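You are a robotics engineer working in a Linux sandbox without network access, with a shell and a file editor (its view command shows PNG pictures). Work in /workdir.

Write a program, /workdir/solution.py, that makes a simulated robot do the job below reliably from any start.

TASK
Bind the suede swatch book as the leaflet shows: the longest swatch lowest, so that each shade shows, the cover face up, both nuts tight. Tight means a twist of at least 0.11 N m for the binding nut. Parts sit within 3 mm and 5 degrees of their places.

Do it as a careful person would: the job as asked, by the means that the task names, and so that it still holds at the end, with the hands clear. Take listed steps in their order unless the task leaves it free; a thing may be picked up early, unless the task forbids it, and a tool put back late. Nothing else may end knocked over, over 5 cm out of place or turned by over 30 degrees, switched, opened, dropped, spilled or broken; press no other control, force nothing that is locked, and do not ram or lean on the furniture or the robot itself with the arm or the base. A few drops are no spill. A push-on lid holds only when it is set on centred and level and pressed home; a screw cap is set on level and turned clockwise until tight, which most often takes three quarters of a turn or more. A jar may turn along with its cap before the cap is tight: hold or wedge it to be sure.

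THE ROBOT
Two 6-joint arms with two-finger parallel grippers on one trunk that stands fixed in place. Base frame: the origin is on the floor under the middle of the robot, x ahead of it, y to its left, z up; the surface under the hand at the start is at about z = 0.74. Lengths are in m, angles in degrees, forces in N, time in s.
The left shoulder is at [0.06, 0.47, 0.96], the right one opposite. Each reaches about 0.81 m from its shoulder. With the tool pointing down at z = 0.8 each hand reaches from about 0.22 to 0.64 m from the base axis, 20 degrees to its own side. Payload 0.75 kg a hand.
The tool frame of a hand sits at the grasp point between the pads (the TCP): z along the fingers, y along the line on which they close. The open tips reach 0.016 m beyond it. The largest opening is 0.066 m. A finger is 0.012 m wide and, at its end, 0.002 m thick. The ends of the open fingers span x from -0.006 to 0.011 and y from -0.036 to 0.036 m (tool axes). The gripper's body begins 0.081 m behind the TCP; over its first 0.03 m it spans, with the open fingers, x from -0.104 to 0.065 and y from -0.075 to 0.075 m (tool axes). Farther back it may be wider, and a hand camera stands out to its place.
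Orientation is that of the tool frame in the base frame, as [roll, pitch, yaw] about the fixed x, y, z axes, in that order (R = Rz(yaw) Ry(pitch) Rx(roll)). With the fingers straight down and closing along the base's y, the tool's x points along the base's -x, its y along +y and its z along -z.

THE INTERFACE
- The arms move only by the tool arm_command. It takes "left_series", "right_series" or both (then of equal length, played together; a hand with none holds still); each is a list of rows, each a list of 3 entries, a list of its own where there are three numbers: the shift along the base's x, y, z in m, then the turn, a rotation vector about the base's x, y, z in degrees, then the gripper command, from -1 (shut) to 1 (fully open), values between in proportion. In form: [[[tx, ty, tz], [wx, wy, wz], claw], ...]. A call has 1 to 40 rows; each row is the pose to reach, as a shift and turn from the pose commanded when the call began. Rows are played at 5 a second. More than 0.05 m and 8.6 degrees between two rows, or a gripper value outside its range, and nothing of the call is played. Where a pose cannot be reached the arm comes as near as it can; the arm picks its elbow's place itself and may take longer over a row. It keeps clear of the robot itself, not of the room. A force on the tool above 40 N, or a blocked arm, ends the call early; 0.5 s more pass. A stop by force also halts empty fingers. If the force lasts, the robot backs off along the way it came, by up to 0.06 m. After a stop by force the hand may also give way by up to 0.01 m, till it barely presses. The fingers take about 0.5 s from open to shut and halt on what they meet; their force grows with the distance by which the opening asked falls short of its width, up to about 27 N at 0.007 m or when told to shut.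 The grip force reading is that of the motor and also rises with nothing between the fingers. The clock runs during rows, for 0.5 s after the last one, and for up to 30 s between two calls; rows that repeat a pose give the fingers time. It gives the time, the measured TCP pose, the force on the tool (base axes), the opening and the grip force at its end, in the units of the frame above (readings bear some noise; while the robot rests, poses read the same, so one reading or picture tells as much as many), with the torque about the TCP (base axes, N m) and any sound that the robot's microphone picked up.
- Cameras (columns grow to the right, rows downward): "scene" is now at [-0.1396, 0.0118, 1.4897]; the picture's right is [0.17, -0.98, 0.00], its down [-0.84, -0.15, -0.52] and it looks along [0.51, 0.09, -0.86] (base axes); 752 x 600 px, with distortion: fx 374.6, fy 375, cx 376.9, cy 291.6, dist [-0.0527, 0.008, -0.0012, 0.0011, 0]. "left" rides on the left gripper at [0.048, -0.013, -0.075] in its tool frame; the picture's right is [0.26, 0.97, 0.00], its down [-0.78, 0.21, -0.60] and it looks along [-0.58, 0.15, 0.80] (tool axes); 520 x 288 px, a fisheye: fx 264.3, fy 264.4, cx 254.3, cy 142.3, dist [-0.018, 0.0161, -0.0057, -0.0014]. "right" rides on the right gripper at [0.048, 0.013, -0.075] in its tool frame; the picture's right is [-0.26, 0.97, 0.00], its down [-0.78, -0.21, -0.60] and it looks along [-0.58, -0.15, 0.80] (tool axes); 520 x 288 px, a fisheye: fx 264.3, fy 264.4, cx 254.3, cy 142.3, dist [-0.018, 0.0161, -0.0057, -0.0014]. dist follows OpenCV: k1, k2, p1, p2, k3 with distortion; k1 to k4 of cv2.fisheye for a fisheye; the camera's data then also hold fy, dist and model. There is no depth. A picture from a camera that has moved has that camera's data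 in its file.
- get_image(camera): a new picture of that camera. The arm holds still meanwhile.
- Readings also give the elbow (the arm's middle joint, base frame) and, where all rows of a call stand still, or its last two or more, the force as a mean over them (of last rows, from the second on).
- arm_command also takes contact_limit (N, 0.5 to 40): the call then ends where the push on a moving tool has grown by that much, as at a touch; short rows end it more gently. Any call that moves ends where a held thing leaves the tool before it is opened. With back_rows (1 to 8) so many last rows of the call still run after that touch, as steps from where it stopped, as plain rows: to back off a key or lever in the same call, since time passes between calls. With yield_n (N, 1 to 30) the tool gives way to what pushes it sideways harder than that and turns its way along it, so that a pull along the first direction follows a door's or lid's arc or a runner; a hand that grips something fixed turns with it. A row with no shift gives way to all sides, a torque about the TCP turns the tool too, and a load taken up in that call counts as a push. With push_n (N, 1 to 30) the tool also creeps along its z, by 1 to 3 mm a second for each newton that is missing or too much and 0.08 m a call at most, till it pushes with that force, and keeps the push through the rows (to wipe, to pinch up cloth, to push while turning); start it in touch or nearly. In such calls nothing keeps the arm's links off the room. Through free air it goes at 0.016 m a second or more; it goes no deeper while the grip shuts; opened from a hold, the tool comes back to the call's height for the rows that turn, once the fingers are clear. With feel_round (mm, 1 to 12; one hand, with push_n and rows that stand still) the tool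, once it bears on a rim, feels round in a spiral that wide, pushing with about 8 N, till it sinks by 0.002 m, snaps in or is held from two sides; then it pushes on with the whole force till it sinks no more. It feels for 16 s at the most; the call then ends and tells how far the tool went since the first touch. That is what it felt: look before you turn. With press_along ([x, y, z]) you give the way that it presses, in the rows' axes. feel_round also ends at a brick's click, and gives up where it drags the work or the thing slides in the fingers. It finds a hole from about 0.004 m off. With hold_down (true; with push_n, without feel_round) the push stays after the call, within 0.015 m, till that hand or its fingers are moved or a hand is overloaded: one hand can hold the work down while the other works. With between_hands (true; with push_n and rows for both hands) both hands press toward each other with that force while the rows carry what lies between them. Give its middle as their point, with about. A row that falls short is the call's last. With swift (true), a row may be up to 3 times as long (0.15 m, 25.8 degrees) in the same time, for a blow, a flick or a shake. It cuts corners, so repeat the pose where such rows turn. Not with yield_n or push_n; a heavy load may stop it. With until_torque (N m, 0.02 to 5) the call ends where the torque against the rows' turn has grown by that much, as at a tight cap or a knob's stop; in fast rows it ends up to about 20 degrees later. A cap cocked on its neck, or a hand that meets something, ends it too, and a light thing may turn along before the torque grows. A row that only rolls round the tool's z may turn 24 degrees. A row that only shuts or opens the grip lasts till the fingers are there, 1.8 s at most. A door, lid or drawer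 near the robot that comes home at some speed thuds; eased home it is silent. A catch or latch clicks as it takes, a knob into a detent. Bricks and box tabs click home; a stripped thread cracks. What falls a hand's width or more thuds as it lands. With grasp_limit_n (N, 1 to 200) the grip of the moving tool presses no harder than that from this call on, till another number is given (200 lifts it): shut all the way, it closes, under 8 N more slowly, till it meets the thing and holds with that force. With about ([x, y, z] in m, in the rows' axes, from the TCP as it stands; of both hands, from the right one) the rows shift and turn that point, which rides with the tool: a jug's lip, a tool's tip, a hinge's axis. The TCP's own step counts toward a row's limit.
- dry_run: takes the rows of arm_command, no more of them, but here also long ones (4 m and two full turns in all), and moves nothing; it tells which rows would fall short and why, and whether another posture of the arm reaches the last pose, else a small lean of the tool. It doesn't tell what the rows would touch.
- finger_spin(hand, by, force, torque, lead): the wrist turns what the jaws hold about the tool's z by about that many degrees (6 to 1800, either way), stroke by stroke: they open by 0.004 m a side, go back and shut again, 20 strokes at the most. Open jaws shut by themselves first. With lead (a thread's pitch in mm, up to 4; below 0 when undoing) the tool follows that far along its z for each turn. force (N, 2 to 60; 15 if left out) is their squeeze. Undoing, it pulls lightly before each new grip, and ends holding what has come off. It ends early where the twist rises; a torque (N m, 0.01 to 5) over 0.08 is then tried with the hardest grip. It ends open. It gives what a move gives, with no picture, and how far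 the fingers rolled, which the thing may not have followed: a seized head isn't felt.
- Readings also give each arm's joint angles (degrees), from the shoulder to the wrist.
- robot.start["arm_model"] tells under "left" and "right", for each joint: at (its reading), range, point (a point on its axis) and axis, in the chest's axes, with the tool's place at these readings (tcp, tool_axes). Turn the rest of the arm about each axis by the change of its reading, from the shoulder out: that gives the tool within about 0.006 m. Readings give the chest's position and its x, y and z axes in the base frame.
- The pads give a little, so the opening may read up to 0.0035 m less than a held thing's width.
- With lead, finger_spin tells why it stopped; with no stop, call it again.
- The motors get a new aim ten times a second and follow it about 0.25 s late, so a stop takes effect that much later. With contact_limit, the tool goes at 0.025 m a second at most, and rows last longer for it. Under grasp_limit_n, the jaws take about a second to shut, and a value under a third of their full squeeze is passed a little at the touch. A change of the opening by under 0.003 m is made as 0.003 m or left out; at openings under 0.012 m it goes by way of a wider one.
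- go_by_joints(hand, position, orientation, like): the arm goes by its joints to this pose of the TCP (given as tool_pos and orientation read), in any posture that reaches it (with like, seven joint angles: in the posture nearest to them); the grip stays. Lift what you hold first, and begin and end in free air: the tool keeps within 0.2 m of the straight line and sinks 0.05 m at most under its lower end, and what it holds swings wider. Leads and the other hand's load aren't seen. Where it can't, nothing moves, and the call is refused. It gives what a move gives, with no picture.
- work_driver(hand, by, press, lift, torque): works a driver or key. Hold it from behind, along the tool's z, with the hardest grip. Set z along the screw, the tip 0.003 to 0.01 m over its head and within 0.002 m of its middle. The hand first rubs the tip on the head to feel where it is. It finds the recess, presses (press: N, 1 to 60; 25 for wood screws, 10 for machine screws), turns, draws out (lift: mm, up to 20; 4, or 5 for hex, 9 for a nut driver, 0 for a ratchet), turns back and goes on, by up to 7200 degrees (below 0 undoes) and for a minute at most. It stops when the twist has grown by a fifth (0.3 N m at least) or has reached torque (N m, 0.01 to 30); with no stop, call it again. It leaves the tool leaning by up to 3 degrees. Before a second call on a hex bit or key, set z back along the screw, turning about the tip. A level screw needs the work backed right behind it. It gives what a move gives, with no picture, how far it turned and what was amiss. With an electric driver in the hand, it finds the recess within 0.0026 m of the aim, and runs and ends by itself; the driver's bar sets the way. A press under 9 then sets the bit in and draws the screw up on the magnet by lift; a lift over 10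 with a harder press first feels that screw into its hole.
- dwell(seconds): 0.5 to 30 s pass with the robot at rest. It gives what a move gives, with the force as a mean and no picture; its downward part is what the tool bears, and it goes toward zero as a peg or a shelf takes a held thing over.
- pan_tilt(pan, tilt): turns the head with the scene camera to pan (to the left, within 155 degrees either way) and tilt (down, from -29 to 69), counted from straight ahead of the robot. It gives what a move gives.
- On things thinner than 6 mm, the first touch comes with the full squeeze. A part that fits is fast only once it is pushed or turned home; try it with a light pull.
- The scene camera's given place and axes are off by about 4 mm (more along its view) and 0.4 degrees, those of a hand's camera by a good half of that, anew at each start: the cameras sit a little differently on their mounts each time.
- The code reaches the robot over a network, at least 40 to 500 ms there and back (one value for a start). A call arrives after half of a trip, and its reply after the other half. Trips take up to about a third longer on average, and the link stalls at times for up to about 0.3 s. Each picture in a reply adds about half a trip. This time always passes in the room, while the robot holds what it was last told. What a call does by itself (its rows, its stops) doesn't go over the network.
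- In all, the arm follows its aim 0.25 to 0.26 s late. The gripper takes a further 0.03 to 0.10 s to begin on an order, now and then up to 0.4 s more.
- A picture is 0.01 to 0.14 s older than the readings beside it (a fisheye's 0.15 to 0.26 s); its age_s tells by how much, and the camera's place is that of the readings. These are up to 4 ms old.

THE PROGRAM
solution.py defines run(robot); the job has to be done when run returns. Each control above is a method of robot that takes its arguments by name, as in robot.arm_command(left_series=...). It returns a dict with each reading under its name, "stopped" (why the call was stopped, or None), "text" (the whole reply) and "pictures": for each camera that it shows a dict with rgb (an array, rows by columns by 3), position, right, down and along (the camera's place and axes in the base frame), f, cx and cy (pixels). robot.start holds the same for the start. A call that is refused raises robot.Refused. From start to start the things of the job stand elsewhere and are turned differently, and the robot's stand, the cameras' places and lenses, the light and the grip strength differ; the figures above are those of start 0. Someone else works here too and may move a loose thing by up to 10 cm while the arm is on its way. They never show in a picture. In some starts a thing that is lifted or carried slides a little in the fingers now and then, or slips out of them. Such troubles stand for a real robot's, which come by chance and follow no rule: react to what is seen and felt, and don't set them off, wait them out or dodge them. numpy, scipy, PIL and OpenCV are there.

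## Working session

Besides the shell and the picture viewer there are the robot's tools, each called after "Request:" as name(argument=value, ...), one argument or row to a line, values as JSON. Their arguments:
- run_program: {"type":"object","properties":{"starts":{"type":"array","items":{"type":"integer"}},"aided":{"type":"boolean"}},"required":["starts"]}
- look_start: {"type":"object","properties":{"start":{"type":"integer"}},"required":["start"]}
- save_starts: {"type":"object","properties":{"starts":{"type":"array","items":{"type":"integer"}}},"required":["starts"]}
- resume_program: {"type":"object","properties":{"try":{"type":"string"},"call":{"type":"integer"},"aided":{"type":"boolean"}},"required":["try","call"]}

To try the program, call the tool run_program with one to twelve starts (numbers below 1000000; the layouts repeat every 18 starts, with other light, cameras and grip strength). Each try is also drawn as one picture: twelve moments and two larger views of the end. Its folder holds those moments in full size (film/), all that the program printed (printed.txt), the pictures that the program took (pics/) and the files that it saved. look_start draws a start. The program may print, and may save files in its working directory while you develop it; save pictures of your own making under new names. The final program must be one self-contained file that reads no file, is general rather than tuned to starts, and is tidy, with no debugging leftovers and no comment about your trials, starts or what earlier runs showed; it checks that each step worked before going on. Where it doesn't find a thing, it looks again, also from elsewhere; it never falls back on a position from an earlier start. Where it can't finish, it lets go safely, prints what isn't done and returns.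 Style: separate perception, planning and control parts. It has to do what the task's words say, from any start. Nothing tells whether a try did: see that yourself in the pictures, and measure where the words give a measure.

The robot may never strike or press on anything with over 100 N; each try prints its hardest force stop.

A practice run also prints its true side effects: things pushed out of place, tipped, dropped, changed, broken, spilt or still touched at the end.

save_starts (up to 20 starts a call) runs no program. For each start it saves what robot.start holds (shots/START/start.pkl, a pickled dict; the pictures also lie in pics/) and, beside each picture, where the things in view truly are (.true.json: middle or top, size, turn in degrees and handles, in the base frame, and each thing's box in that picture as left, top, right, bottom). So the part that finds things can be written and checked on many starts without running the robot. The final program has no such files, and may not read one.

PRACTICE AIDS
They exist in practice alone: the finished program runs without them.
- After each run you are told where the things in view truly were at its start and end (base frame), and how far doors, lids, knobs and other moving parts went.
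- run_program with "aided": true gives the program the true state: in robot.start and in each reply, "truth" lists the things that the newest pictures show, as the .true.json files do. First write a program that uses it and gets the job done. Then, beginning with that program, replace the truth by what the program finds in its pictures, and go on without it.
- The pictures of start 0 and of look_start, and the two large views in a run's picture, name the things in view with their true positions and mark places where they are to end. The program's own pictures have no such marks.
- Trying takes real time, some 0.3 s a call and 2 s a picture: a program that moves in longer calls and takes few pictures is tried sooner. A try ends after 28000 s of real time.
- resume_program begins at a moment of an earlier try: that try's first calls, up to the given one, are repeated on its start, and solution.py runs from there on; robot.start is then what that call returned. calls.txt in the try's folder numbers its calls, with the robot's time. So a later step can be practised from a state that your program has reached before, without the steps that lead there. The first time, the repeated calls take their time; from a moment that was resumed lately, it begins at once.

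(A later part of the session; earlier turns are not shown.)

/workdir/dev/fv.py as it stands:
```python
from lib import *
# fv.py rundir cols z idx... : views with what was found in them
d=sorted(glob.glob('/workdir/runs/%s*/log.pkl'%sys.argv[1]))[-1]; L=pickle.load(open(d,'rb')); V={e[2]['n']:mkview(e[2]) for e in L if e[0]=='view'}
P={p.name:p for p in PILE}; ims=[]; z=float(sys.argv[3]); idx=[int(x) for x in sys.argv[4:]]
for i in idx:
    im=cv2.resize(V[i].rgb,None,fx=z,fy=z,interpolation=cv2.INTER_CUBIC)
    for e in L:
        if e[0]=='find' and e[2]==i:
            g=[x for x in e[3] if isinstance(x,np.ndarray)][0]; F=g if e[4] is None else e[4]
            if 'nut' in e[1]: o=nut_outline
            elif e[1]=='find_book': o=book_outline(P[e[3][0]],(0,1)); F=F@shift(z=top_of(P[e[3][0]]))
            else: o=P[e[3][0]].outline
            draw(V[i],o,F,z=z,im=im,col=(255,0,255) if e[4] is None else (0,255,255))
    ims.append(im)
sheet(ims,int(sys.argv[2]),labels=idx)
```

```bash
cd /workdir/runs; echo "--- s1"; grep -v "glide" 038_start1/trace.txt | sed -n '/_bindred/,+12p' | cut -c1-200; echo "--- s4"; grep -v glide 038_start4/trace.txt | sed -n '/_bindred/,+10p' | cut -c1-200;  echo "--- s0"; sed -n '/_fasten0/,+14p' 038_start0/trace.txt | cut -c1-200; echo "--- s2";  sed -n '/_bindblue/,/afresh/p' 038_start2/trace.txt | cut -c1-150; echo "--- s5";  sed -n '/_bindbeige/,/afresh/p' 038_start5/trace.txt | cut -c1-150
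```

```text
--- s1
===== _bindred t=205.1
take left red swatch t=132 stretch 0.349
  find_flat v21 red swatch [-0.8 -0.1 -0.8 -0.0 -0.2 -0.1] 0.85 0.85 0.95 0.96 0.71 0.45
  find_flat v22 red swatch [-0.1 -0.1 -0.1  0.0  0.1  0.0] 0.83 0.86 0.96 nan 0.59 0.37
  find_held v23 red swatch [ 0.1  0.7  0.1  0.8 -0.1 -0.6] 0.75 0.80 0.97 nan 0.48 0.35
put_on_posts left t=234 stretch 0.408
  find_book v24 brown swatch NONE 0.64 0.30 0.71 0.93 0.32 nan
  SETBACK the book is not where it was
 ! put_on_posts Setback('the book is not where it was')
##### afresh t=239.3 back 280 72 763 y-90 t0; brown 279 74 748 y-90 t0; red 216 127 821 y-105 t2; orange 316 -190 758 y-89 t0; beige 528 246 758 y-95 t0; green 304 266 758 y-95 t0; blue 541 -186 758 y
  SETBACK a move of the left arm was refused: row 1 steps farther than a row can; nothing moved
##### afresh t=239.3 back 280 72 763 y-90 t0; brown 279 74 748 y-90 t0; red 216 127 821 y-105 t2; orange 316 -190 758 y-89 t0; beige 528 246 758 y-95 t0; green 304 266 758 y-95 t0; blue 541 -186 758 y
  SETBACK a move of the left arm was refused: row 1 steps farther than a row can; nothing moved
--- s4
===== _bindred t=181.9
take left red swatch t=115 stretch 0.342
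  find_flat v21 red swatch [-2.9  2.1 -0.3 -0.0 -0.1 -0.4] 0.87 0.89 0.97 0.95 0.58 0.57
  find_flat v22 red swatch [-0.1 -0.0 -0.2  0.0  0.1 -0.0] 0.84 0.87 0.96 nan 0.73 0.50
  find_held v23 red swatch [ 0.1 -0.3  0.0  0.6 -0.2  0.2] 0.77 0.82 0.97 nan 0.75 0.47
put_on_posts left t=211 stretch 0.336
  find_book v24 brown swatch NONE 0.57 0.64 0.95 0.92 0.60 nan
  SETBACK the book is not where it was
 ! put_on_posts Setback('the book is not where it was')
##### afresh t=216.5 back 304 63 763 y-135 t0; brown 305 65 748 y-136 t0; red 244 119 822 y-131 t1; orange 278 -112 758 y-95 t0; beige 500 336 758 y-92 t0; green 275 346 758 y-92 t0; blue 502 -132 758
  SETBACK a move of the left arm was refused: row 1 steps farther than a row can; nothing moved
--- s0
===== _fasten0 t=784.7
hold_book
    glide z24.5 [ 10.9   0.3 -23.2   0.0   0.2  -1.0] F [-0.3 -1.1  6.9]
    glide z18.5 [ 13.7   0.1 -28.8   0.2   0.3  -0.9] F [-1.1 -2.8  7.1]
    glide z14.5 [ 15.8  -0.1 -33.3   0.4   0.5  -1.0] F [-0.2  0.1  4.9]
  SETBACK the right hand does not rest on the book
 ! hold_book Setback('the right hand does not rest on the book')
##### afresh t=820.5 back 354 45 763 y-138 t0; brown 355 47 748 y-138 t0; red 359 51 751 y-138 t0; orange 365 55 754 y-138 t0; beige 368 59 758 y-138 t0; green 373 63 761 y-137 t0; blue 378 68 765 y-1
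  survey v86
stock book [ 394.9   71.0 -137.7] nuts [574.0  24.0] [352.0 212.0]
  find_book v87 binding plate [-0.2  0.1  0.0  0.0  0.0  0.1] 0.88 0.92 0.98 0.71 0.66 0.46
hold_book
    glide z24.5 [ 14.0   1.1 -29.9  -0.7  -0.6  -1.6] F [1.2 0.5 3.5]
    glide z18.5 [ 14.4   0.2 -30.9  -0.2  -0.1  -1.3] F [-0.4  2.3  2.3]
    glide z14.5 [ 14.9  -0.7 -32.2   0.2   0.3  -1.4] F [-0.5 -2.2  8.1]
--- s2
===== _bindblue t=424.7
take right blue swatch t=35 stretch 0.353
  find_flat v57 blue swatch [-1.5 -1.9 -0.6  0.1  0.0 -0.4] 0.87 0.86 nan 0.94 0.66 0.75
  find_flat v58 blue swatch [ 0.1 -0.0  0.0  0.0  0.0  0.1] 0.85 0.84 nan 0.96 nan 0.55
    glide z22.9 [ 0.7 -1.9 -1.2 -0.6 -0.4 -0.1] F [-8.4 -4.4  2.6]
    glide z17.9 [ 0.2  1.0 -0.1  0.1 -0.2 -0.4] F [-1.4 -0.7  1.8]
    glide z13.9 [ 0.4  0.5  0.8  0.1 -0.2 -0.3] F [-4.4 -3.2  3.2]
  find_held v59 blue swatch [-0.1  0.1 -0.1 -0.2 -0.2  0.1] 0.80 0.74 nan 0.94 nan 0.56
put_on_posts right t=450 stretch 0.553
  find_book v60 green swatch [ 0.2 -0.3  0.0  0.0  0.0 -0.2] 0.71 0.96 0.96 nan 0.59 0.72
_enter_posts right t=454 stretch 0.580
  find_held v61 blue swatch [ 0.1 -0.1  0.1 -0.0  0.3 -0.1] 0.92 0.97 nan 0.89 nan 0.63
    glide z60.3 [ 0.4 -1.2 -0.4 -0.4  0.1  0.1] F [-3.9 -5.4  1.4]
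    glide z55.3 [ 1.1 -1.1 -0.9 -0.5 -0.2  0.1] F [-4.5 -7.9  2.1]
    glide z52.3 [ 0.4  0.4  0.4  0.0 -0.0  0.1] F [-4.1 -5.7  2.2]
    glide z43.3 [-2.0  0.5  6.3 -0.0  0.7 -0.0] F [-4.4 -6.1  5.5]
  find_held v62 blue swatch [ 0.2 -0.3  1.2  4.5  0.0  0.0] 0.86 0.96 nan 0.62 nan 0.50
 -> _enter_posts False
  find_book v63 green swatch [-0.4 -0.2  0.0  0.0  0.0 -0.2] 0.81 0.96 0.78 nan 0.50 0.49
_enter_posts right t=471 stretch 0.586
  find_held v64 blue swatch [-0.3  0.2 -1.1 -4.4 -0.0 -0.0] 0.89 0.97 nan 0.95 nan 0.55
    glide z60.3 [-1.4 -0.1  1.8  0.1  0.2 -0.0] F [-1.1 -1.1  1.4]
    glide z55.3 [-0.6  0.1  0.5  0.1 -0.1 -0.1] F [-3.5 -3.3  1.8]
    glide z52.3 [ 0.1 -0.8 -0.7  0.2 -0.3  0.4] F [-2.9 -4.2  1.5]
    glide z60.3 [-0.1 -0.4 -0.2  0.0 -0.0 -0.1] F [-3.1 -5.4  1.5]
    glide z55.3 [ 0.4 -0.3 -1.8  0.2 -0.3  0.2] F [-4.3 -7.2  1.5]
    glide z52.3 [-0.9  0.5  2.0  0.2  0.1 -0.0] F [-1.0 -1.8  2.0]
    glide z60.3 [-1.4 -0.3  3.5  0.1  0.3  0.1] F [-0.8 -1.5  1.8]
    glide z55.3 [ 0.2 -0.1  0.1  0.1 -0.2  0.0] F [-1.6 -2.6  2.3]
    glide z52.3 [ 1.0 -0.4 -2.1 -0.0 -0.5 -0.0] F [-4.4 -7.7  2.4]
    glide z60.3 [ 0.1  0.4  0.5  0.0 -0.2 -0.3] F [-2.0 -4.5  2.3]
    glide z55.3 [-0.1  0.4  0.4 -0.0 -0.2 -0.2] F [-3.0 -3.5  1.4]
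    glide z52.3 [-0.2  0.3 -0.1  0.0 -0.2 -0.2] F [-3.1 -3.4  2.4]
    glide z43.3 [-1.6  0.1  5.3  0.0  0.2 -0.2] F [-4.8 -7.3  5.0]
  find_held v65 blue swatch [ 0.1 -0.2  0.8  3.3 -0.1 -0.0] 0.84 0.96 nan 0.68 nan 0.48
 -> _enter_posts False
  find_book v66 green swatch [-0.1  0.2  0.0  0.0  0.0 -0.0] 0.71 0.96 0.78 nan 0.59 0.57
_enter_posts right t=511 stretch 0.582
  find_held v67 blue swatch [-0.1  0.3 -0.8 -3.7  0.2 -0.0] 0.87 0.97 nan 0.91 nan 0.55
    glide z60.3 [-1.1  1.0  3.0  0.1  0.4 -0.2] F [-0.1  0.4  1.3]
    glide z55.3 [-0.1 -1.0 -0.5 -0.2  0.0  0.1] F [-3.7 -4.8  2.2]
    glide z52.3 [ 0.1  0.0 -0.4 -0.1 -0.1 -0.1] F [-2.9 -4.6  1.1]
    glide z43.3 [ 0.0  0.3  0.9 -0.1 -0.0 -0.2] F [-2.1 -2.1  2.2]
  find_held v68 blue swatch [ 1.2  0.1 -0.3 -1.6  0.0  0.0] 0.84 0.94 nan 0.80 nan 0.26
 -> _enter_posts True
    glide z31.4 [-4.1  0.3 11.1 -1.4  1.6 -0.1] F [-3.9 -4.9  7.6]
  find_book v69 blue swatch NONE 0.95 0.01 0.06 0.81 0.26 0.14
  SETBACK the blue swatch is not seen in the book
 ! put_on_posts Setback('the blue swatch is not seen in the book')
##### afresh t=532.2 back 357 115 763 y-102 t0; brown 358 117 748 y-101 t0; red 359 123 751 y-102 t0; orange 360 129 755 y-102 t0; beige 362 135 758 y
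--- s5
===== _bindbeige t=580.8
take left beige swatch t=581 stretch 0.509
  find_flat v70 beige swatch [-2.0 -3.4 -0.2  0.0 -0.0 -0.3] 0.78 0.73 0.41 nan 0.61 0.89
  find_flat v71 beige swatch [-0.1 -0.1 -0.1 -0.0  0.0  0.0] 0.77 0.75 0.48 nan 0.60 0.69
    glide z23.2 [ 0.5 -1.3 -1.0 -0.7  0.0 -0.2] F [-4.3  1.4  2.6]
    glide z18.2 [ 0.3 -1.4 -0.3 -0.8  0.1 -0.1] F [-4.8 -0.2  3.1]
    glide z14.2 [-0.1  0.7 -1.5 -0.2  0.2  0.1] F [-1.4 -0.6  1.0]
  find_held v72 beige swatch [ 0.1  0.5  0.1 -0.0  0.2 -0.2] 0.80 0.80 0.58 nan 0.61 0.55
put_on_posts left t=598 stretch 0.504
  find_book v73 orange swatch [ 0.3 -0.3  0.0  0.0  0.0 -0.0] 0.01 0.91 0.64 0.86 0.45 0.55
_enter_posts left t=604 stretch 0.559
  find_held v74 beige swatch [-0.0  0.1  0.0  0.0 -0.1  0.1] 0.82 0.82 0.74 nan 0.47 0.58
    glide z60.3 [-0.4  0.1  1.2 -0.1 -0.0  0.1] F [-1.5  1.4  2.1]
    glide z55.3 [-0.7  0.7  1.2 -0.0 -0.0  0.3] F [-1.7  0.4  2.7]
    glide z52.3 [ 0.4  0.1 -0.1 -0.1 -0.3 -0.2] F [-1.6  1.7  0.7]
    glide z43.3 [ 0.4  0.9  3.2 -0.0 -0.3 -0.1] F [-1.3  1.5  3.9]
  find_held v75 beige swatch [ 0.1 -0.1  1.1  0.1  2.4  0.1] 0.66 0.75 0.68 nan 0.58 0.63
 -> _enter_posts False
  find_book v76 orange swatch [0.2 0.5 0.0 0.0 0.0 0.6] 0.85 0.83 0.85 nan 0.64 0.59
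_enter_posts left t=623 stretch 0.397
  find_held v77 beige swatch [-0.0  0.0  0.1 -0.1  0.1  0.1] 0.76 0.81 0.73 nan 0.56 0.61
    glide z60.3 [-0.6 -0.8 -1.6 -0.6  0.2 -0.0] F [-5.1  4.0  1.8]
    glide z55.3 [-0.8 -0.2  0.8 -0.5  0.2  0.1] F [-1.0  0.8  1.2]
    glide z52.3 [-0.6 -0.0  0.7 -0.5  0.2  0.2] F [-1.4  1.2  2.9]
    glide z43.3 [-0.6 -0.2 -0.8 -0.7  0.2  0.3] F [-2.7  2.7  2.6]
  find_held v78 beige swatch [ 0.1  0.0  0.1  0.2  0.1 -0.1] 0.51 0.67 0.62 nan 0.43 0.68
 -> _enter_posts True
    glide z24.7 [ 0.2  2.6 14.6 -0.2 -0.6  0.2] F [-6.5 10.4 18.9]
  find_book v79 beige swatch NONE 0.12 0.01 0.13 nan 0.32 0.57
  SETBACK the beige swatch is not seen in the book
 ! put_on_posts Setback('the beige swatch is not seen in the book')
##### afresh t=644.5 back 334 31 763 y-138 t0; brown 335 32 748 y-138 t0; red 340 37 751 y-139 t0; orange 344 41 755 y-139 t0; beige 350 44 779 y-138 
```

```bash
cd /workdir/dev; grep afresh ../runs/038_start2/trace.txt | sed -n 3p | cut -c150-330; grep afresh ../runs/038_start5/trace.txt | sed -n 4p | cut -c100-250; python fv.py 038_start2 3 1 61 62 68 69 71 72; cp /tmp/a.png /tmp/b.png; python fv.py 038_start5 3 1 74 75 78 79 81 83; python -c "
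import cv2,numpy as np; cv2.imwrite('/tmp/a.png',np.vstack([cv2.imread('/tmp/b.png'),cv2.imread('/tmp/a.png')]))"; sed -n '/t=532.2/,+4p' ../runs/038_start2/trace.txt | cut -c1-100
```

```text
y-102 t0; green 363 141 762 y-101 t0; blue 364 147 781 y-102 t1; grey 454 368 758 y-71 t0; front 392 -95 758 y-89 t0; binding 528 146 757 y-89 t0; nut 438 128 746 y-137 t0; nut 613 
orange 344 41 755 y-139 t0; beige 350 44 779 y-138 t17; green 317 420 758 y-119 t0; blue 526 -129 758 y-88 t0; grey 448 347 758 y-119 t0; front 376 -13
##### afresh t=532.2 back 357 115 763 y-102 t0; brown 358 117 748 y-101 t0; red 359 123 751 y-102 t0
  survey v70
  survey v71
  survey v72
  survey v73Traceback (most recent call last):
  File "/workdir/dev/fv.py", line 15, in <module>
    sheet(ims,int(sys.argv[2]),labels=idx)
    ~~~~~^^^^^^^^^^^^^^^^^^^^^^^^^^^^^^^^^
  File "/workdir/dev/lib.py", line 13, in sheet
    cv2.imwrite(path,np.vstack([np.hstack(ims[i:i+cols]) for i in range(0,len(ims),cols)]))
                                ~~~~~~~~~^^^^^^^^^^^^^^^
    return _nx.concatenate(arrs, 1, dtype=dtype, casting=casting)
           ~~~~~~~~~~~~~~~^^^^^^^^^^^^^^^^^^^^^^^^^^^^^^^^^^^^^^^
ValueError: all the input array dimensions except for the concatenation axis must match exactly, but along dimension 0, the array at index 0 has size 288 and the array at index 1 has size 600
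Traceback (most recent call last):
  File "/workdir/dev/fv.py", line 15, in <module>
    sheet(ims,int(sys.argv[2]),labels=idx)
    ~~~~~^^^^^^^^^^^^^^^^^^^^^^^^^^^^^^^^^
  File "/workdir/dev/lib.py", line 13, in sheet
    cv2.imwrite(path,np.vstack([np.hstack(ims[i:i+cols]) for i in range(0,len(ims),cols)]))
                                ~~~~~~~~~^^^^^^^^^^^^^^^
ValueError: all the input array dimensions except for the concatenation axis must match exactly, but along dimension 0, the array at index 0 has size 288 and the array at index 1 has size 600
```

```bash
cd /workdir; wc -l src/*.py dev/hook.py; cat src/k_arm.py
```

```text
   162 src/a_geometry.py
   262 src/b_camera.py
   121 src/c_fit.py
   155 src/d_shapes.py
   171 src/e_survey.py
    74 src/f_locate.py
   342 src/h_plan.py
   171 src/i_plan_nuts.py
   214 src/k_arm.py
   156 src/m_hands.py
    63 src/n_flats.py
   147 src/o_nuts.py
   185 src/p_job.py
   102 dev/hook.py
  2325 total


# ======================================================================================
# Control: one arm
# ======================================================================================

class Setback(Exception):
    """A step didn't work out, but the job may go on after a fresh look."""


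class Arm:
    """Moves one arm in the world frame, allowing for the sag and the friction of its joints."""

    OPENING = 0.066
    FINE = [1, 3, 4, 5]      # shoulder and wrist: the joints that make short moves well
    STIFFNESS = np.array([43, 265, 227, 10, 37, 10.4])       # N m for each radian that a joint trails its aim

    def __init__(self, robot, side, lattice):
        self.robot, self.side, self.lattice = robot, side, lattice
        start = robot.start
        self.kin = Kinematics(start['arm_model'][side], np.array(start['chest position']))
        self.read(start)
        self.calibration = Calibration(self.kin, inverse(self.kin.forward(self.joints)) @ self._picture().pose)
        self.extra_sag, self.extra_play = np.zeros(6), np.zeros(6)
        self.aim = self.joints + self._lag(self.joints, 0)
        self.aim_known = False
        self.claw = 1.0
        self.held = None         # or a thing and its frame in the tool's
        self.last_view = None

    # ---- state

    def read(self, reply):
        self.reply = reply
        joints = np.radians(reply[self.side + '_joint angles'])[Kinematics.JOINTS]
        read = pose(Rotation.from_euler('xyz', reply[self.side + '_orientation'], degrees=True).as_matrix(),
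                    reply[self.side + '_tool_pos'])
        self.joints = self._refined(joints, read, np.eye(4))
        self.width = reply[self.side + '_grip_width']
        self.force = np.array(reply[self.side + '_wrist_force'])
        self.torque = np.array(reply[self.side + '_wrist_torque'])

    def _refined(self, joints, read, mount):
        model = self.kin.forward(joints) @ mount
        weighted = self.kin.jacobian(joints, model[:3, 3]).T * np.repeat([50.0, 1.0], 3)
        normal = weighted @ self.kin.jacobian(joints, model[:3, 3]) + 0.5 * np.eye(6)
        return joints + np.linalg.solve(normal, weighted @ gap(read, model))

    @property
    def tool(self):
        return self.calibration.tool(self.joints)

    def grips(self, part):
        return self.claw == -1 and abs(self.width - part.width) < 0.005

    def _lag(self, joints, heading):
        """How far the aim has to lie beyond joints that move the given ways (-1, 0 or 1)."""
        tool, _, points = self.kin.chain(joints)
        lever = -self.kin.jacobian(joints, (tool[:3, 3] + points[3]) / 2)[2]
        sag = np.array([0.02, 0.31, -0.46, 0, -0.04, 0]) - np.array([0, 3.17, 0, 5.25, 3.46, 0]) * lever
        play = np.array([0.33, 0.11, 0.36, 0.11, 0.03, 0.26]) + np.array([0, 1.25, 0, 1.34, 1.28, 0]) * np.abs(lever)
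        return np.radians(sag + play * heading) + self.extra_sag + self.extra_play * heading

    # ---- commands

    def _command(self, call, **arguments):
        try:
            self.read(call(**arguments))
        except self.robot.Refused as refusal:
            raise Setback('a move of the %s arm was refused: %s' % (self.side, refusal))

    def _play(self, aims, **options):
        """Plays joint aims as rows of the tool."""
        for first in range(0, len(aims), 40):
            origin = self.kin.forward(self.aim)
            steps = [gap(self.kin.forward(aim), origin) for aim in aims[first:first + 40]]
            rows = [[step[:3].tolist(), np.degrees(step[3:]).tolist(), self.claw] for step in steps]
            self._command(self.robot.arm_command, **{self.side + '_series': rows}, **options)
            self.aim = aims[first:first + 40][-1]
            if self.reply['stopped']:
                self.aim, self.aim_known = self.joints + self._lag(self.joints, 0), False
                raise Setback('the %s arm was stopped: %s' % (self.side, self.reply['stopped']))

    def jump(self, joints):
        """Goes through free air by an absolute command, after which the aim is known exactly."""
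        aim = joints + self._lag(joints, 0)
        tool = self.kin.forward(aim)
        self._command(self.robot.go_by_joints, hand=self.side, position=tool[:3, 3].tolist(),
                      orientation=Rotation.from_matrix(tool[:3, :3]).as_euler('xyz', degrees=True).tolist(),
                      like=np.insert(np.degrees(aim), 2, 0).tolist())
        self.aim_known = not self.reply['stopped']
        self.aim = aim if self.aim_known else self.joints + self._lag(self.joints, 0)

    def follow(self, path, learn=False, **options):
        """Takes the joints through the readings in path, one a row."""
        before, aims, last = self.joints, [], self.joints
        for joints in path:
            heading = np.clip((joints - last) / np.radians(0.03), -1, 1)
            aims.append(joints + self._lag(joints, heading))
            last = joints
        self._play(aims + aims[-1:], **options)
        if learn:
            slid = (np.abs(heading) == 1) & ((self.joints - before) * heading > np.radians(0.1))
            surprise = slid * np.clip(path[-1] - self.joints, -0.006, 0.006)
            self.extra_sag += 0.15 * surprise
            self.extra_play += 0.15 * surprise * heading

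    def _spaced(self, at, step, angle):
        """Joints at(s) for s up to 1, close enough for rows of the given length and turn."""
        tools = [self.kin.forward(at(s)) for s in np.linspace(0, 1, 13)]
        moves = np.array([gap(b, a) for a, b in zip(tools, tools[1:])])
        count = 12 * max(np.linalg.norm(moves[:, :3], axis=1).max() / step,
                         np.linalg.norm(moves[:, 3:], axis=1).max() / np.radians(angle))
        count = int(np.ceil(max(count, 2)))
        return [at((i + 1) / count) for i in range(count)]

    def line(self, target, step=0.012, **options):
        """Moves the tool along a straight line."""
        start = self.tool
        way = gap(target, start)
        path = self._spaced(lambda s: self.calibration.joints(nudged(start, way * s)), step, 3)
        if np.abs(np.diff([self.joints] + path, axis=0)).max() > 0.5 or self.kin.margin(path[-1]) < -0.1:
            raise Setback('the %s arm cannot go straight there' % self.side)
        self.follow(path, **options)

    def sweep(self, way, step=0.03):
        """Moves briskly along a way that is given by evenly spaced joints."""
        marks = np.linspace(0, 1, len(way))
        self.follow(self._spaced(lambda s: np.array([np.interp(s, marks, joint) for joint in way.T]), step, 6))

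    def glide(self, target, point, step=0.0015, learn=True):
        """Brings point, a frame that rides on the tool, to the target's place and yaw; its tilt is left free."""
        joints, calibration = self.joints.copy(), self.calibration
        start = self.tool @ point
        way = gap(target, start)
        count = max(3, int(np.ceil(np.linalg.norm(way[:3]) / step)))
        path = []
        for row in range(1, count + 1):
            goal = nudged(start, way * row / count)
            for _ in range(2):
                slopes = calibration.jacobian(joints, point)[np.ix_([0, 1, 2, 5], self.FINE)]
                joints[self.FINE] += np.linalg.solve(slopes, gap(goal, calibration.tool(joints) @ point)[[0, 1, 2, 5]])
            path.append(joints.copy())
        self.follow(path, learn)

    def jaws(self, width, force=None):
        self.claw = float(np.clip(2 * width / self.OPENING - 1, -1, 1))
        options = {} if force is None else {'grasp_limit_n': force}
        self._play([self.aim] * 2, **options)

    def relax(self):
        """Takes the load off the joints, so that the hand stays put when it lets go."""
        self._play([self.joints + self._lag(self.joints, 0)] * 2)

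    def bear_down(self, force):
        """Presses the fingertips straight down on what they touch."""
        lever = -self.kin.jacobian(self.joints, apply(self.kin.forward(self.joints), TIP))[2]
        rest = self.joints + self._lag(self.joints, 0)
        self._play([rest + share * force * lever / self.STIFFNESS for share in (0.3, 0.6, 1, 1)])

    def roll(self, angle, point=None):
        """Turns the last joint; below zero, that is clockwise for a hand that points down.

        If point, a frame that rides on the tool, is given, the shoulder and the wrist keep it in its place.
        """
        count = int(np.ceil(abs(angle) / np.radians(18 if point is None else 6)))
        aims, steadying = [self.aim], self.FINE[:3]
        for _ in range(count):
            aim = aims[-1] + [0, 0, 0, 0, 0, angle / count]
            if point is not None:
                before, after = ((self.kin.forward(joints) @ point)[:3, 3] for joints in (aims[-1], aim))
                aim[steadying] += np.linalg.solve(self.kin.jacobian(aim, after)[:3, steadying], before - after)
            aims.append(aim)
        self._play(aims[1:] + aims[-1:])

    @property
    def twist(self):
        """The clockwise torque of the last joint, with its own friction."""
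        return self.torque[2]

    # ---- sight

    def _picture(self):
        return View(self.robot.get_image(camera=self.side)['pictures'][self.side])

    def look(self):
        """A picture from the hand, placed in the world frame; a fix on the grid improves the calibration."""
        view = self._picture()
        self.joints = self._refined(self.joints, view.pose, self.calibration.read_mount)
        view.pose = self.calibration.camera(self.joints)
        hide_fingers(view, self.tool, self.width)
        if self.held:
            hide_load(view, self.held[0], self.tool @ self.held[1])
        found = grid_fix(view, loose=len(self.calibration.fixes) < 3)
        camera = found and self.lattice.place(*found, view.pose, self.calibration)
        if camera is not None:
            self.calibration.add(self.joints, camera, found[1])
            view.pose, view.fixed = self.calibration.camera(self.joints), True
        self.last_view = view
        return view

    def measure_mount(self, views):
        """Finds where the camera sits on the hand from the outline of the open fingers."""
        calibration, outline = self.calibration, fingers_outline(self.width)
        views = [copy.copy(view) for view in views]
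        for view in views:
            view.pose, view.hidden = calibration.read_mount, 0 * view.hidden
        guess = likeliest(views[-1:], lambda eye: outline, np.eye(4), steps_within(0.009, 0.006, 0.0105, pitch=0.0015), 3)
        fit = Fit(views, lambda eye: outline, guess, [0.005] * 3 + [0.002] * 3)
        if min(fit.support(0), fit.support(2)) < 0.5:
            return False
        calibration.mean[6:9] = gap(inverse(fit.frame) @ calibration.read_mount, calibration.read_mount)[:3]
        calibration.spread[6:9] = 0.0004
        return True
```

```bash
cd /workdir; cat src/m_hands.py src/n_flats.py
```

```text
# ======================================================================================
# Control: getting about, looking round, and what is done with any part
# ======================================================================================

EDGE_GRIP, FIRM_GRIP, HARDEST_GRIP = 14, 25, 200         # N


def needed(found, what):
    if found is None:
        raise Setback(what)
    return found


def raised(tool, height=CARRY_Z):
    return shift(z=max(0.0, height - apply(tool, TIP)[2])) @ tool


class Hands:
    """Both arms at the bench. One works at a time, while the other waits out of the way."""

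    def __init__(self, robot):
        self.robot, self.bench = robot, Bench()
        lattice = Lattice()
        self.arms = [Arm(robot, side, lattice) for side in ('left', 'right')]
        self.head_error = np.eye(4)
        self.working = self.holding = None
        for arm in self.arms:
            arm.jump(arm.kin.solve(self._rest_pose(arm)))

    # ---- getting about

    @staticmethod
    def _rest_pose(arm):
        return hand_pose(*(arm.kin.shoulder + [0.18, 0, 0.075]), np.pi)

    def rise(self, arm):
        """Straight up to where the hand can travel."""
        goal = raised(arm.tool)
        if goal[2, 3] > arm.tool[2, 3] + 0.006:
            arm.line(goal, 0.008)
        if not arm.aim_known:
            arm.jump(arm.joints)

    def _park_working(self):
        if self.working:
            self.travel(self.working, self._rest_pose(self.working))
            self.working = None

    def park(self):
        """Takes both arms out of the way, the one that holds the book last."""
        self._park_working()
        if self.holding:
            self.working, self.holding, self.bench.holder = self.holding, None, []
            self.working.relax()
            self._park_working()

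    def travel(self, arm, tool):
        if self.working is not arm:
            self._park_working()
            self.working = arm
        self.rise(arm)
        arm.sweep(needed(best_way(self.bench, arm, raised(tool)), 'there is no way for the %s arm' % arm.side))

    def lower(self, arm, target, point, heights):
        """Lets a frame that rides on the tool down onto the target by stages; gives what it still lacks."""
        for height in heights:
            arm.glide(shift(z=height) @ target, point)
        return gap(shift(z=heights[-1]) @ target, arm.tool @ point)

    # ---- looking round

    def calibrate(self, arm):
        """Looks at the mat's grid in several postures, and at the fingers, to learn the arm's errors."""
        side = np.sign(arm.kin.shoulder[1])
        middle, views, mounted = 0.075 + 0.095 * side, [], False
        for across in (0.0, 0.06 * side, 0.12 * side):
            for x, z, yaw, lean in ((0.36, 0.865, 180, 0), (0.4, 0.845, -90, 25), (0.4, 0.845, 90, -10), (0.36, 0.845, 180, -15)):
                self.travel(arm, hand_pose(x, middle + across, z, np.radians(yaw * side), np.radians(lean)))
                views.append(arm.look())
                mounted = mounted or (len(views) >= 3 and arm.measure_mount(views[-3:]))
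                if mounted and len(arm.calibration.fixes) >= 4:
                    return
        raise Setback('the %s arm could not be calibrated' % arm.side)

    def surveys(self):
        """Wide pictures of the bench, one after another: by the head, then by each hand from above."""
        self.park()
        for pan, tilt in ((10, 52), (-10, 50), (30, 50)):
            self.robot.pan_tilt(pan=pan, tilt=tilt)
            view = View(self.robot.get_image(camera='scene')['pictures']['scene'])
            view.pose = self.head_error @ view.pose
            yield Survey(view, self.bench.leaflet)
        for arm in self.arms:
            for across in (0.25, 0.45):
                y = arm.kin.shoulder[1] - across * np.sign(arm.kin.shoulder[1])
                self.travel(arm, hand_pose(0.36, y, 0.97, np.pi))
                yield Survey(arm.look(), self.bench.leaflet)

    def sight_book(self, views, reach):
        bench = self.bench
        book = find_book(views, bench.top, bench.book, reach, bench.bare_posts)
        bench.book = needed(book, 'the book is not where it was')

    # ---- what a hand holds

    def check_held(self, arm, guess=None):
        """Sees how the thing lies in the fingers by now."""
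        part, frame = arm.held
        view, guess = arm.look(), arm.tool @ frame if guess is None else guess
        if not arm.grips(part):
            raise Setback('the %s is not in the hand' % part.name)
        frame = find_nut(view, guess, 0.003) if part is NUT else find_held(view, part, guess)
        arm.held = part, inverse(arm.tool) @ needed(frame, 'the %s is askew in the hand' % part.name)
        return arm.held[1]

    def grasp(self, arm, part, frame, force):
        """Shuts the fingers on a thing that lies between them, makes sure of it and lifts it clear."""
        arm.held = part, inverse(arm.tool) @ frame
        arm.jaws(0, force)
        try:
            self.check_held(arm, frame)
        except Setback:
            self.let_go(arm, part)
            raise
        arm.line(shift(z=0.012) @ arm.tool, 0.003)

    def let_go(self, arm, part):
        arm.relax()
        arm.jaws(part.width + SPARE)
        arm.held = None

    def loosen(self):
        """Opens the working hand, unless it carries something."""
        arm = self.working
        if arm and not (arm.held and arm.grips(arm.held[0])):
            arm.held = None
            arm.relax()
            arm.jaws(max(arm.width, NUT.width + SPARE))

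    def lay_down(self, arm, goal):
        """Sets the thing in the hand down in the given frame."""
        part, frame = arm.held
        self.travel(arm, goal @ inverse(frame))
        arm.line(shift(z=0.018) @ goal @ inverse(frame), 0.006)
        try:
            frame = self.check_held(arm)
        except Setback:
            if not arm.grips(part):
                raise
        lowest = apply(goal @ inverse(frame), finger_points(arm.width))[:, 2].min()
        self.lower(arm, shift(z=max(0.0, MAT_Z - lowest)) @ goal, frame, (0.008, 0.003, 0))
        self.let_go(arm, part)
        self.bench.note(part, goal)
        self.rise(arm)


# ======================================================================================
# Control: flat parts
# ======================================================================================

class FlatWork:
    def __init__(self, hands):
        self.hands, self.bench = hands, hands.bench

    def take(self, arm, part, frame, grasp):
        tip = shift(*apply(grasp, TIP))
        arm.jaws(part.width + SPARE)
        self.hands.travel(arm, frame @ grasp)
        frame = needed(find_flat(arm.look(), part, frame, 0.018), 'the %s is not where it was' % part.name)
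        for _ in range(3):
            arm.line(shift(z=0.018) @ frame @ grasp, 0.006)
            frame = needed(find_flat(arm.look(), part, frame, 0), 'the %s has moved' % part.name)
            miss = self.hands.lower(arm, frame @ tip, inverse(grasp) @ tip, (0.009, 0.004, 0))
            if np.linalg.norm(miss[:2]) < 0.003 and -0.0015 < miss[2] < 0.002:
                break
        else:
            raise Setback('the fingers do not get down beside the %s' % part.name)
        self.hands.grasp(arm, part, frame, EDGE_GRIP)
        self.bench.loose.pop(part, None)

    def _enter_posts(self, arm):
        """Lowers the part in the hand onto the posts; says whether they have gone into its holes."""
        part, frame = arm.held
        tips = self.bench.book @ shift(z=POST_HEIGHT + part.thick)
        holes = lattice_of(HOLE_X, [0], [-part.thick])

        def off_tips():
            return apply(arm.tool @ arm.held[1], holes) - apply(tips, holes)
        arm.line(shift(z=0.02) @ tips @ inverse(frame), 0.008)
        frame = self.hands.check_held(arm)
        for attempt in range(6):
            if attempt or tilt_of(arm.tool @ frame) > np.radians(2):
                arm.line(shift(z=0.02) @ tips @ inverse(frame), 0.005)
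            self.hands.lower(arm, tips, frame, (0.011, 0.006, 0.003))
            if np.linalg.norm(off_tips()[:, :2], axis=1).max() < 0.0008 + 0.0001 * attempt:
                break
        arm.glide(shift(z=-0.006) @ tips, frame, learn=False)
        self.hands.check_held(arm)
        return off_tips()[:, 2].max() < -0.0025

    def put_on_posts(self, arm):
        bench, (part, _) = self.bench, arm.held
        for _ in range(4):
            over_posts = bench.book @ shift(z=POST_HEIGHT + part.thick) @ inverse(arm.held[1])
            self.hands.travel(arm, side_viewpoint(bench, arm, over_posts))
            self.hands.sight_book([arm.look()], 0.012)
            if self._enter_posts(arm):
                break
        else:
            raise Setback('the %s does not go onto the posts' % part.name)
        frame = arm.held[1]
        below = -part.thick - apply(inverse(frame), finger_points(arm.width))[:, 2].min()
        arm.glide(bench.book @ shift(z=top_of(part) + max(below, 0) + 0.001), frame, 0.003, learn=False)
        self.hands.let_go(arm, part)
        arm.line(raised(arm.tool), 0.008)
        bench.book = needed(find_book([arm.look()], part, bench.book, 0.008), 'the %s is not seen in the book' % part.name)
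        bench.top = part
```

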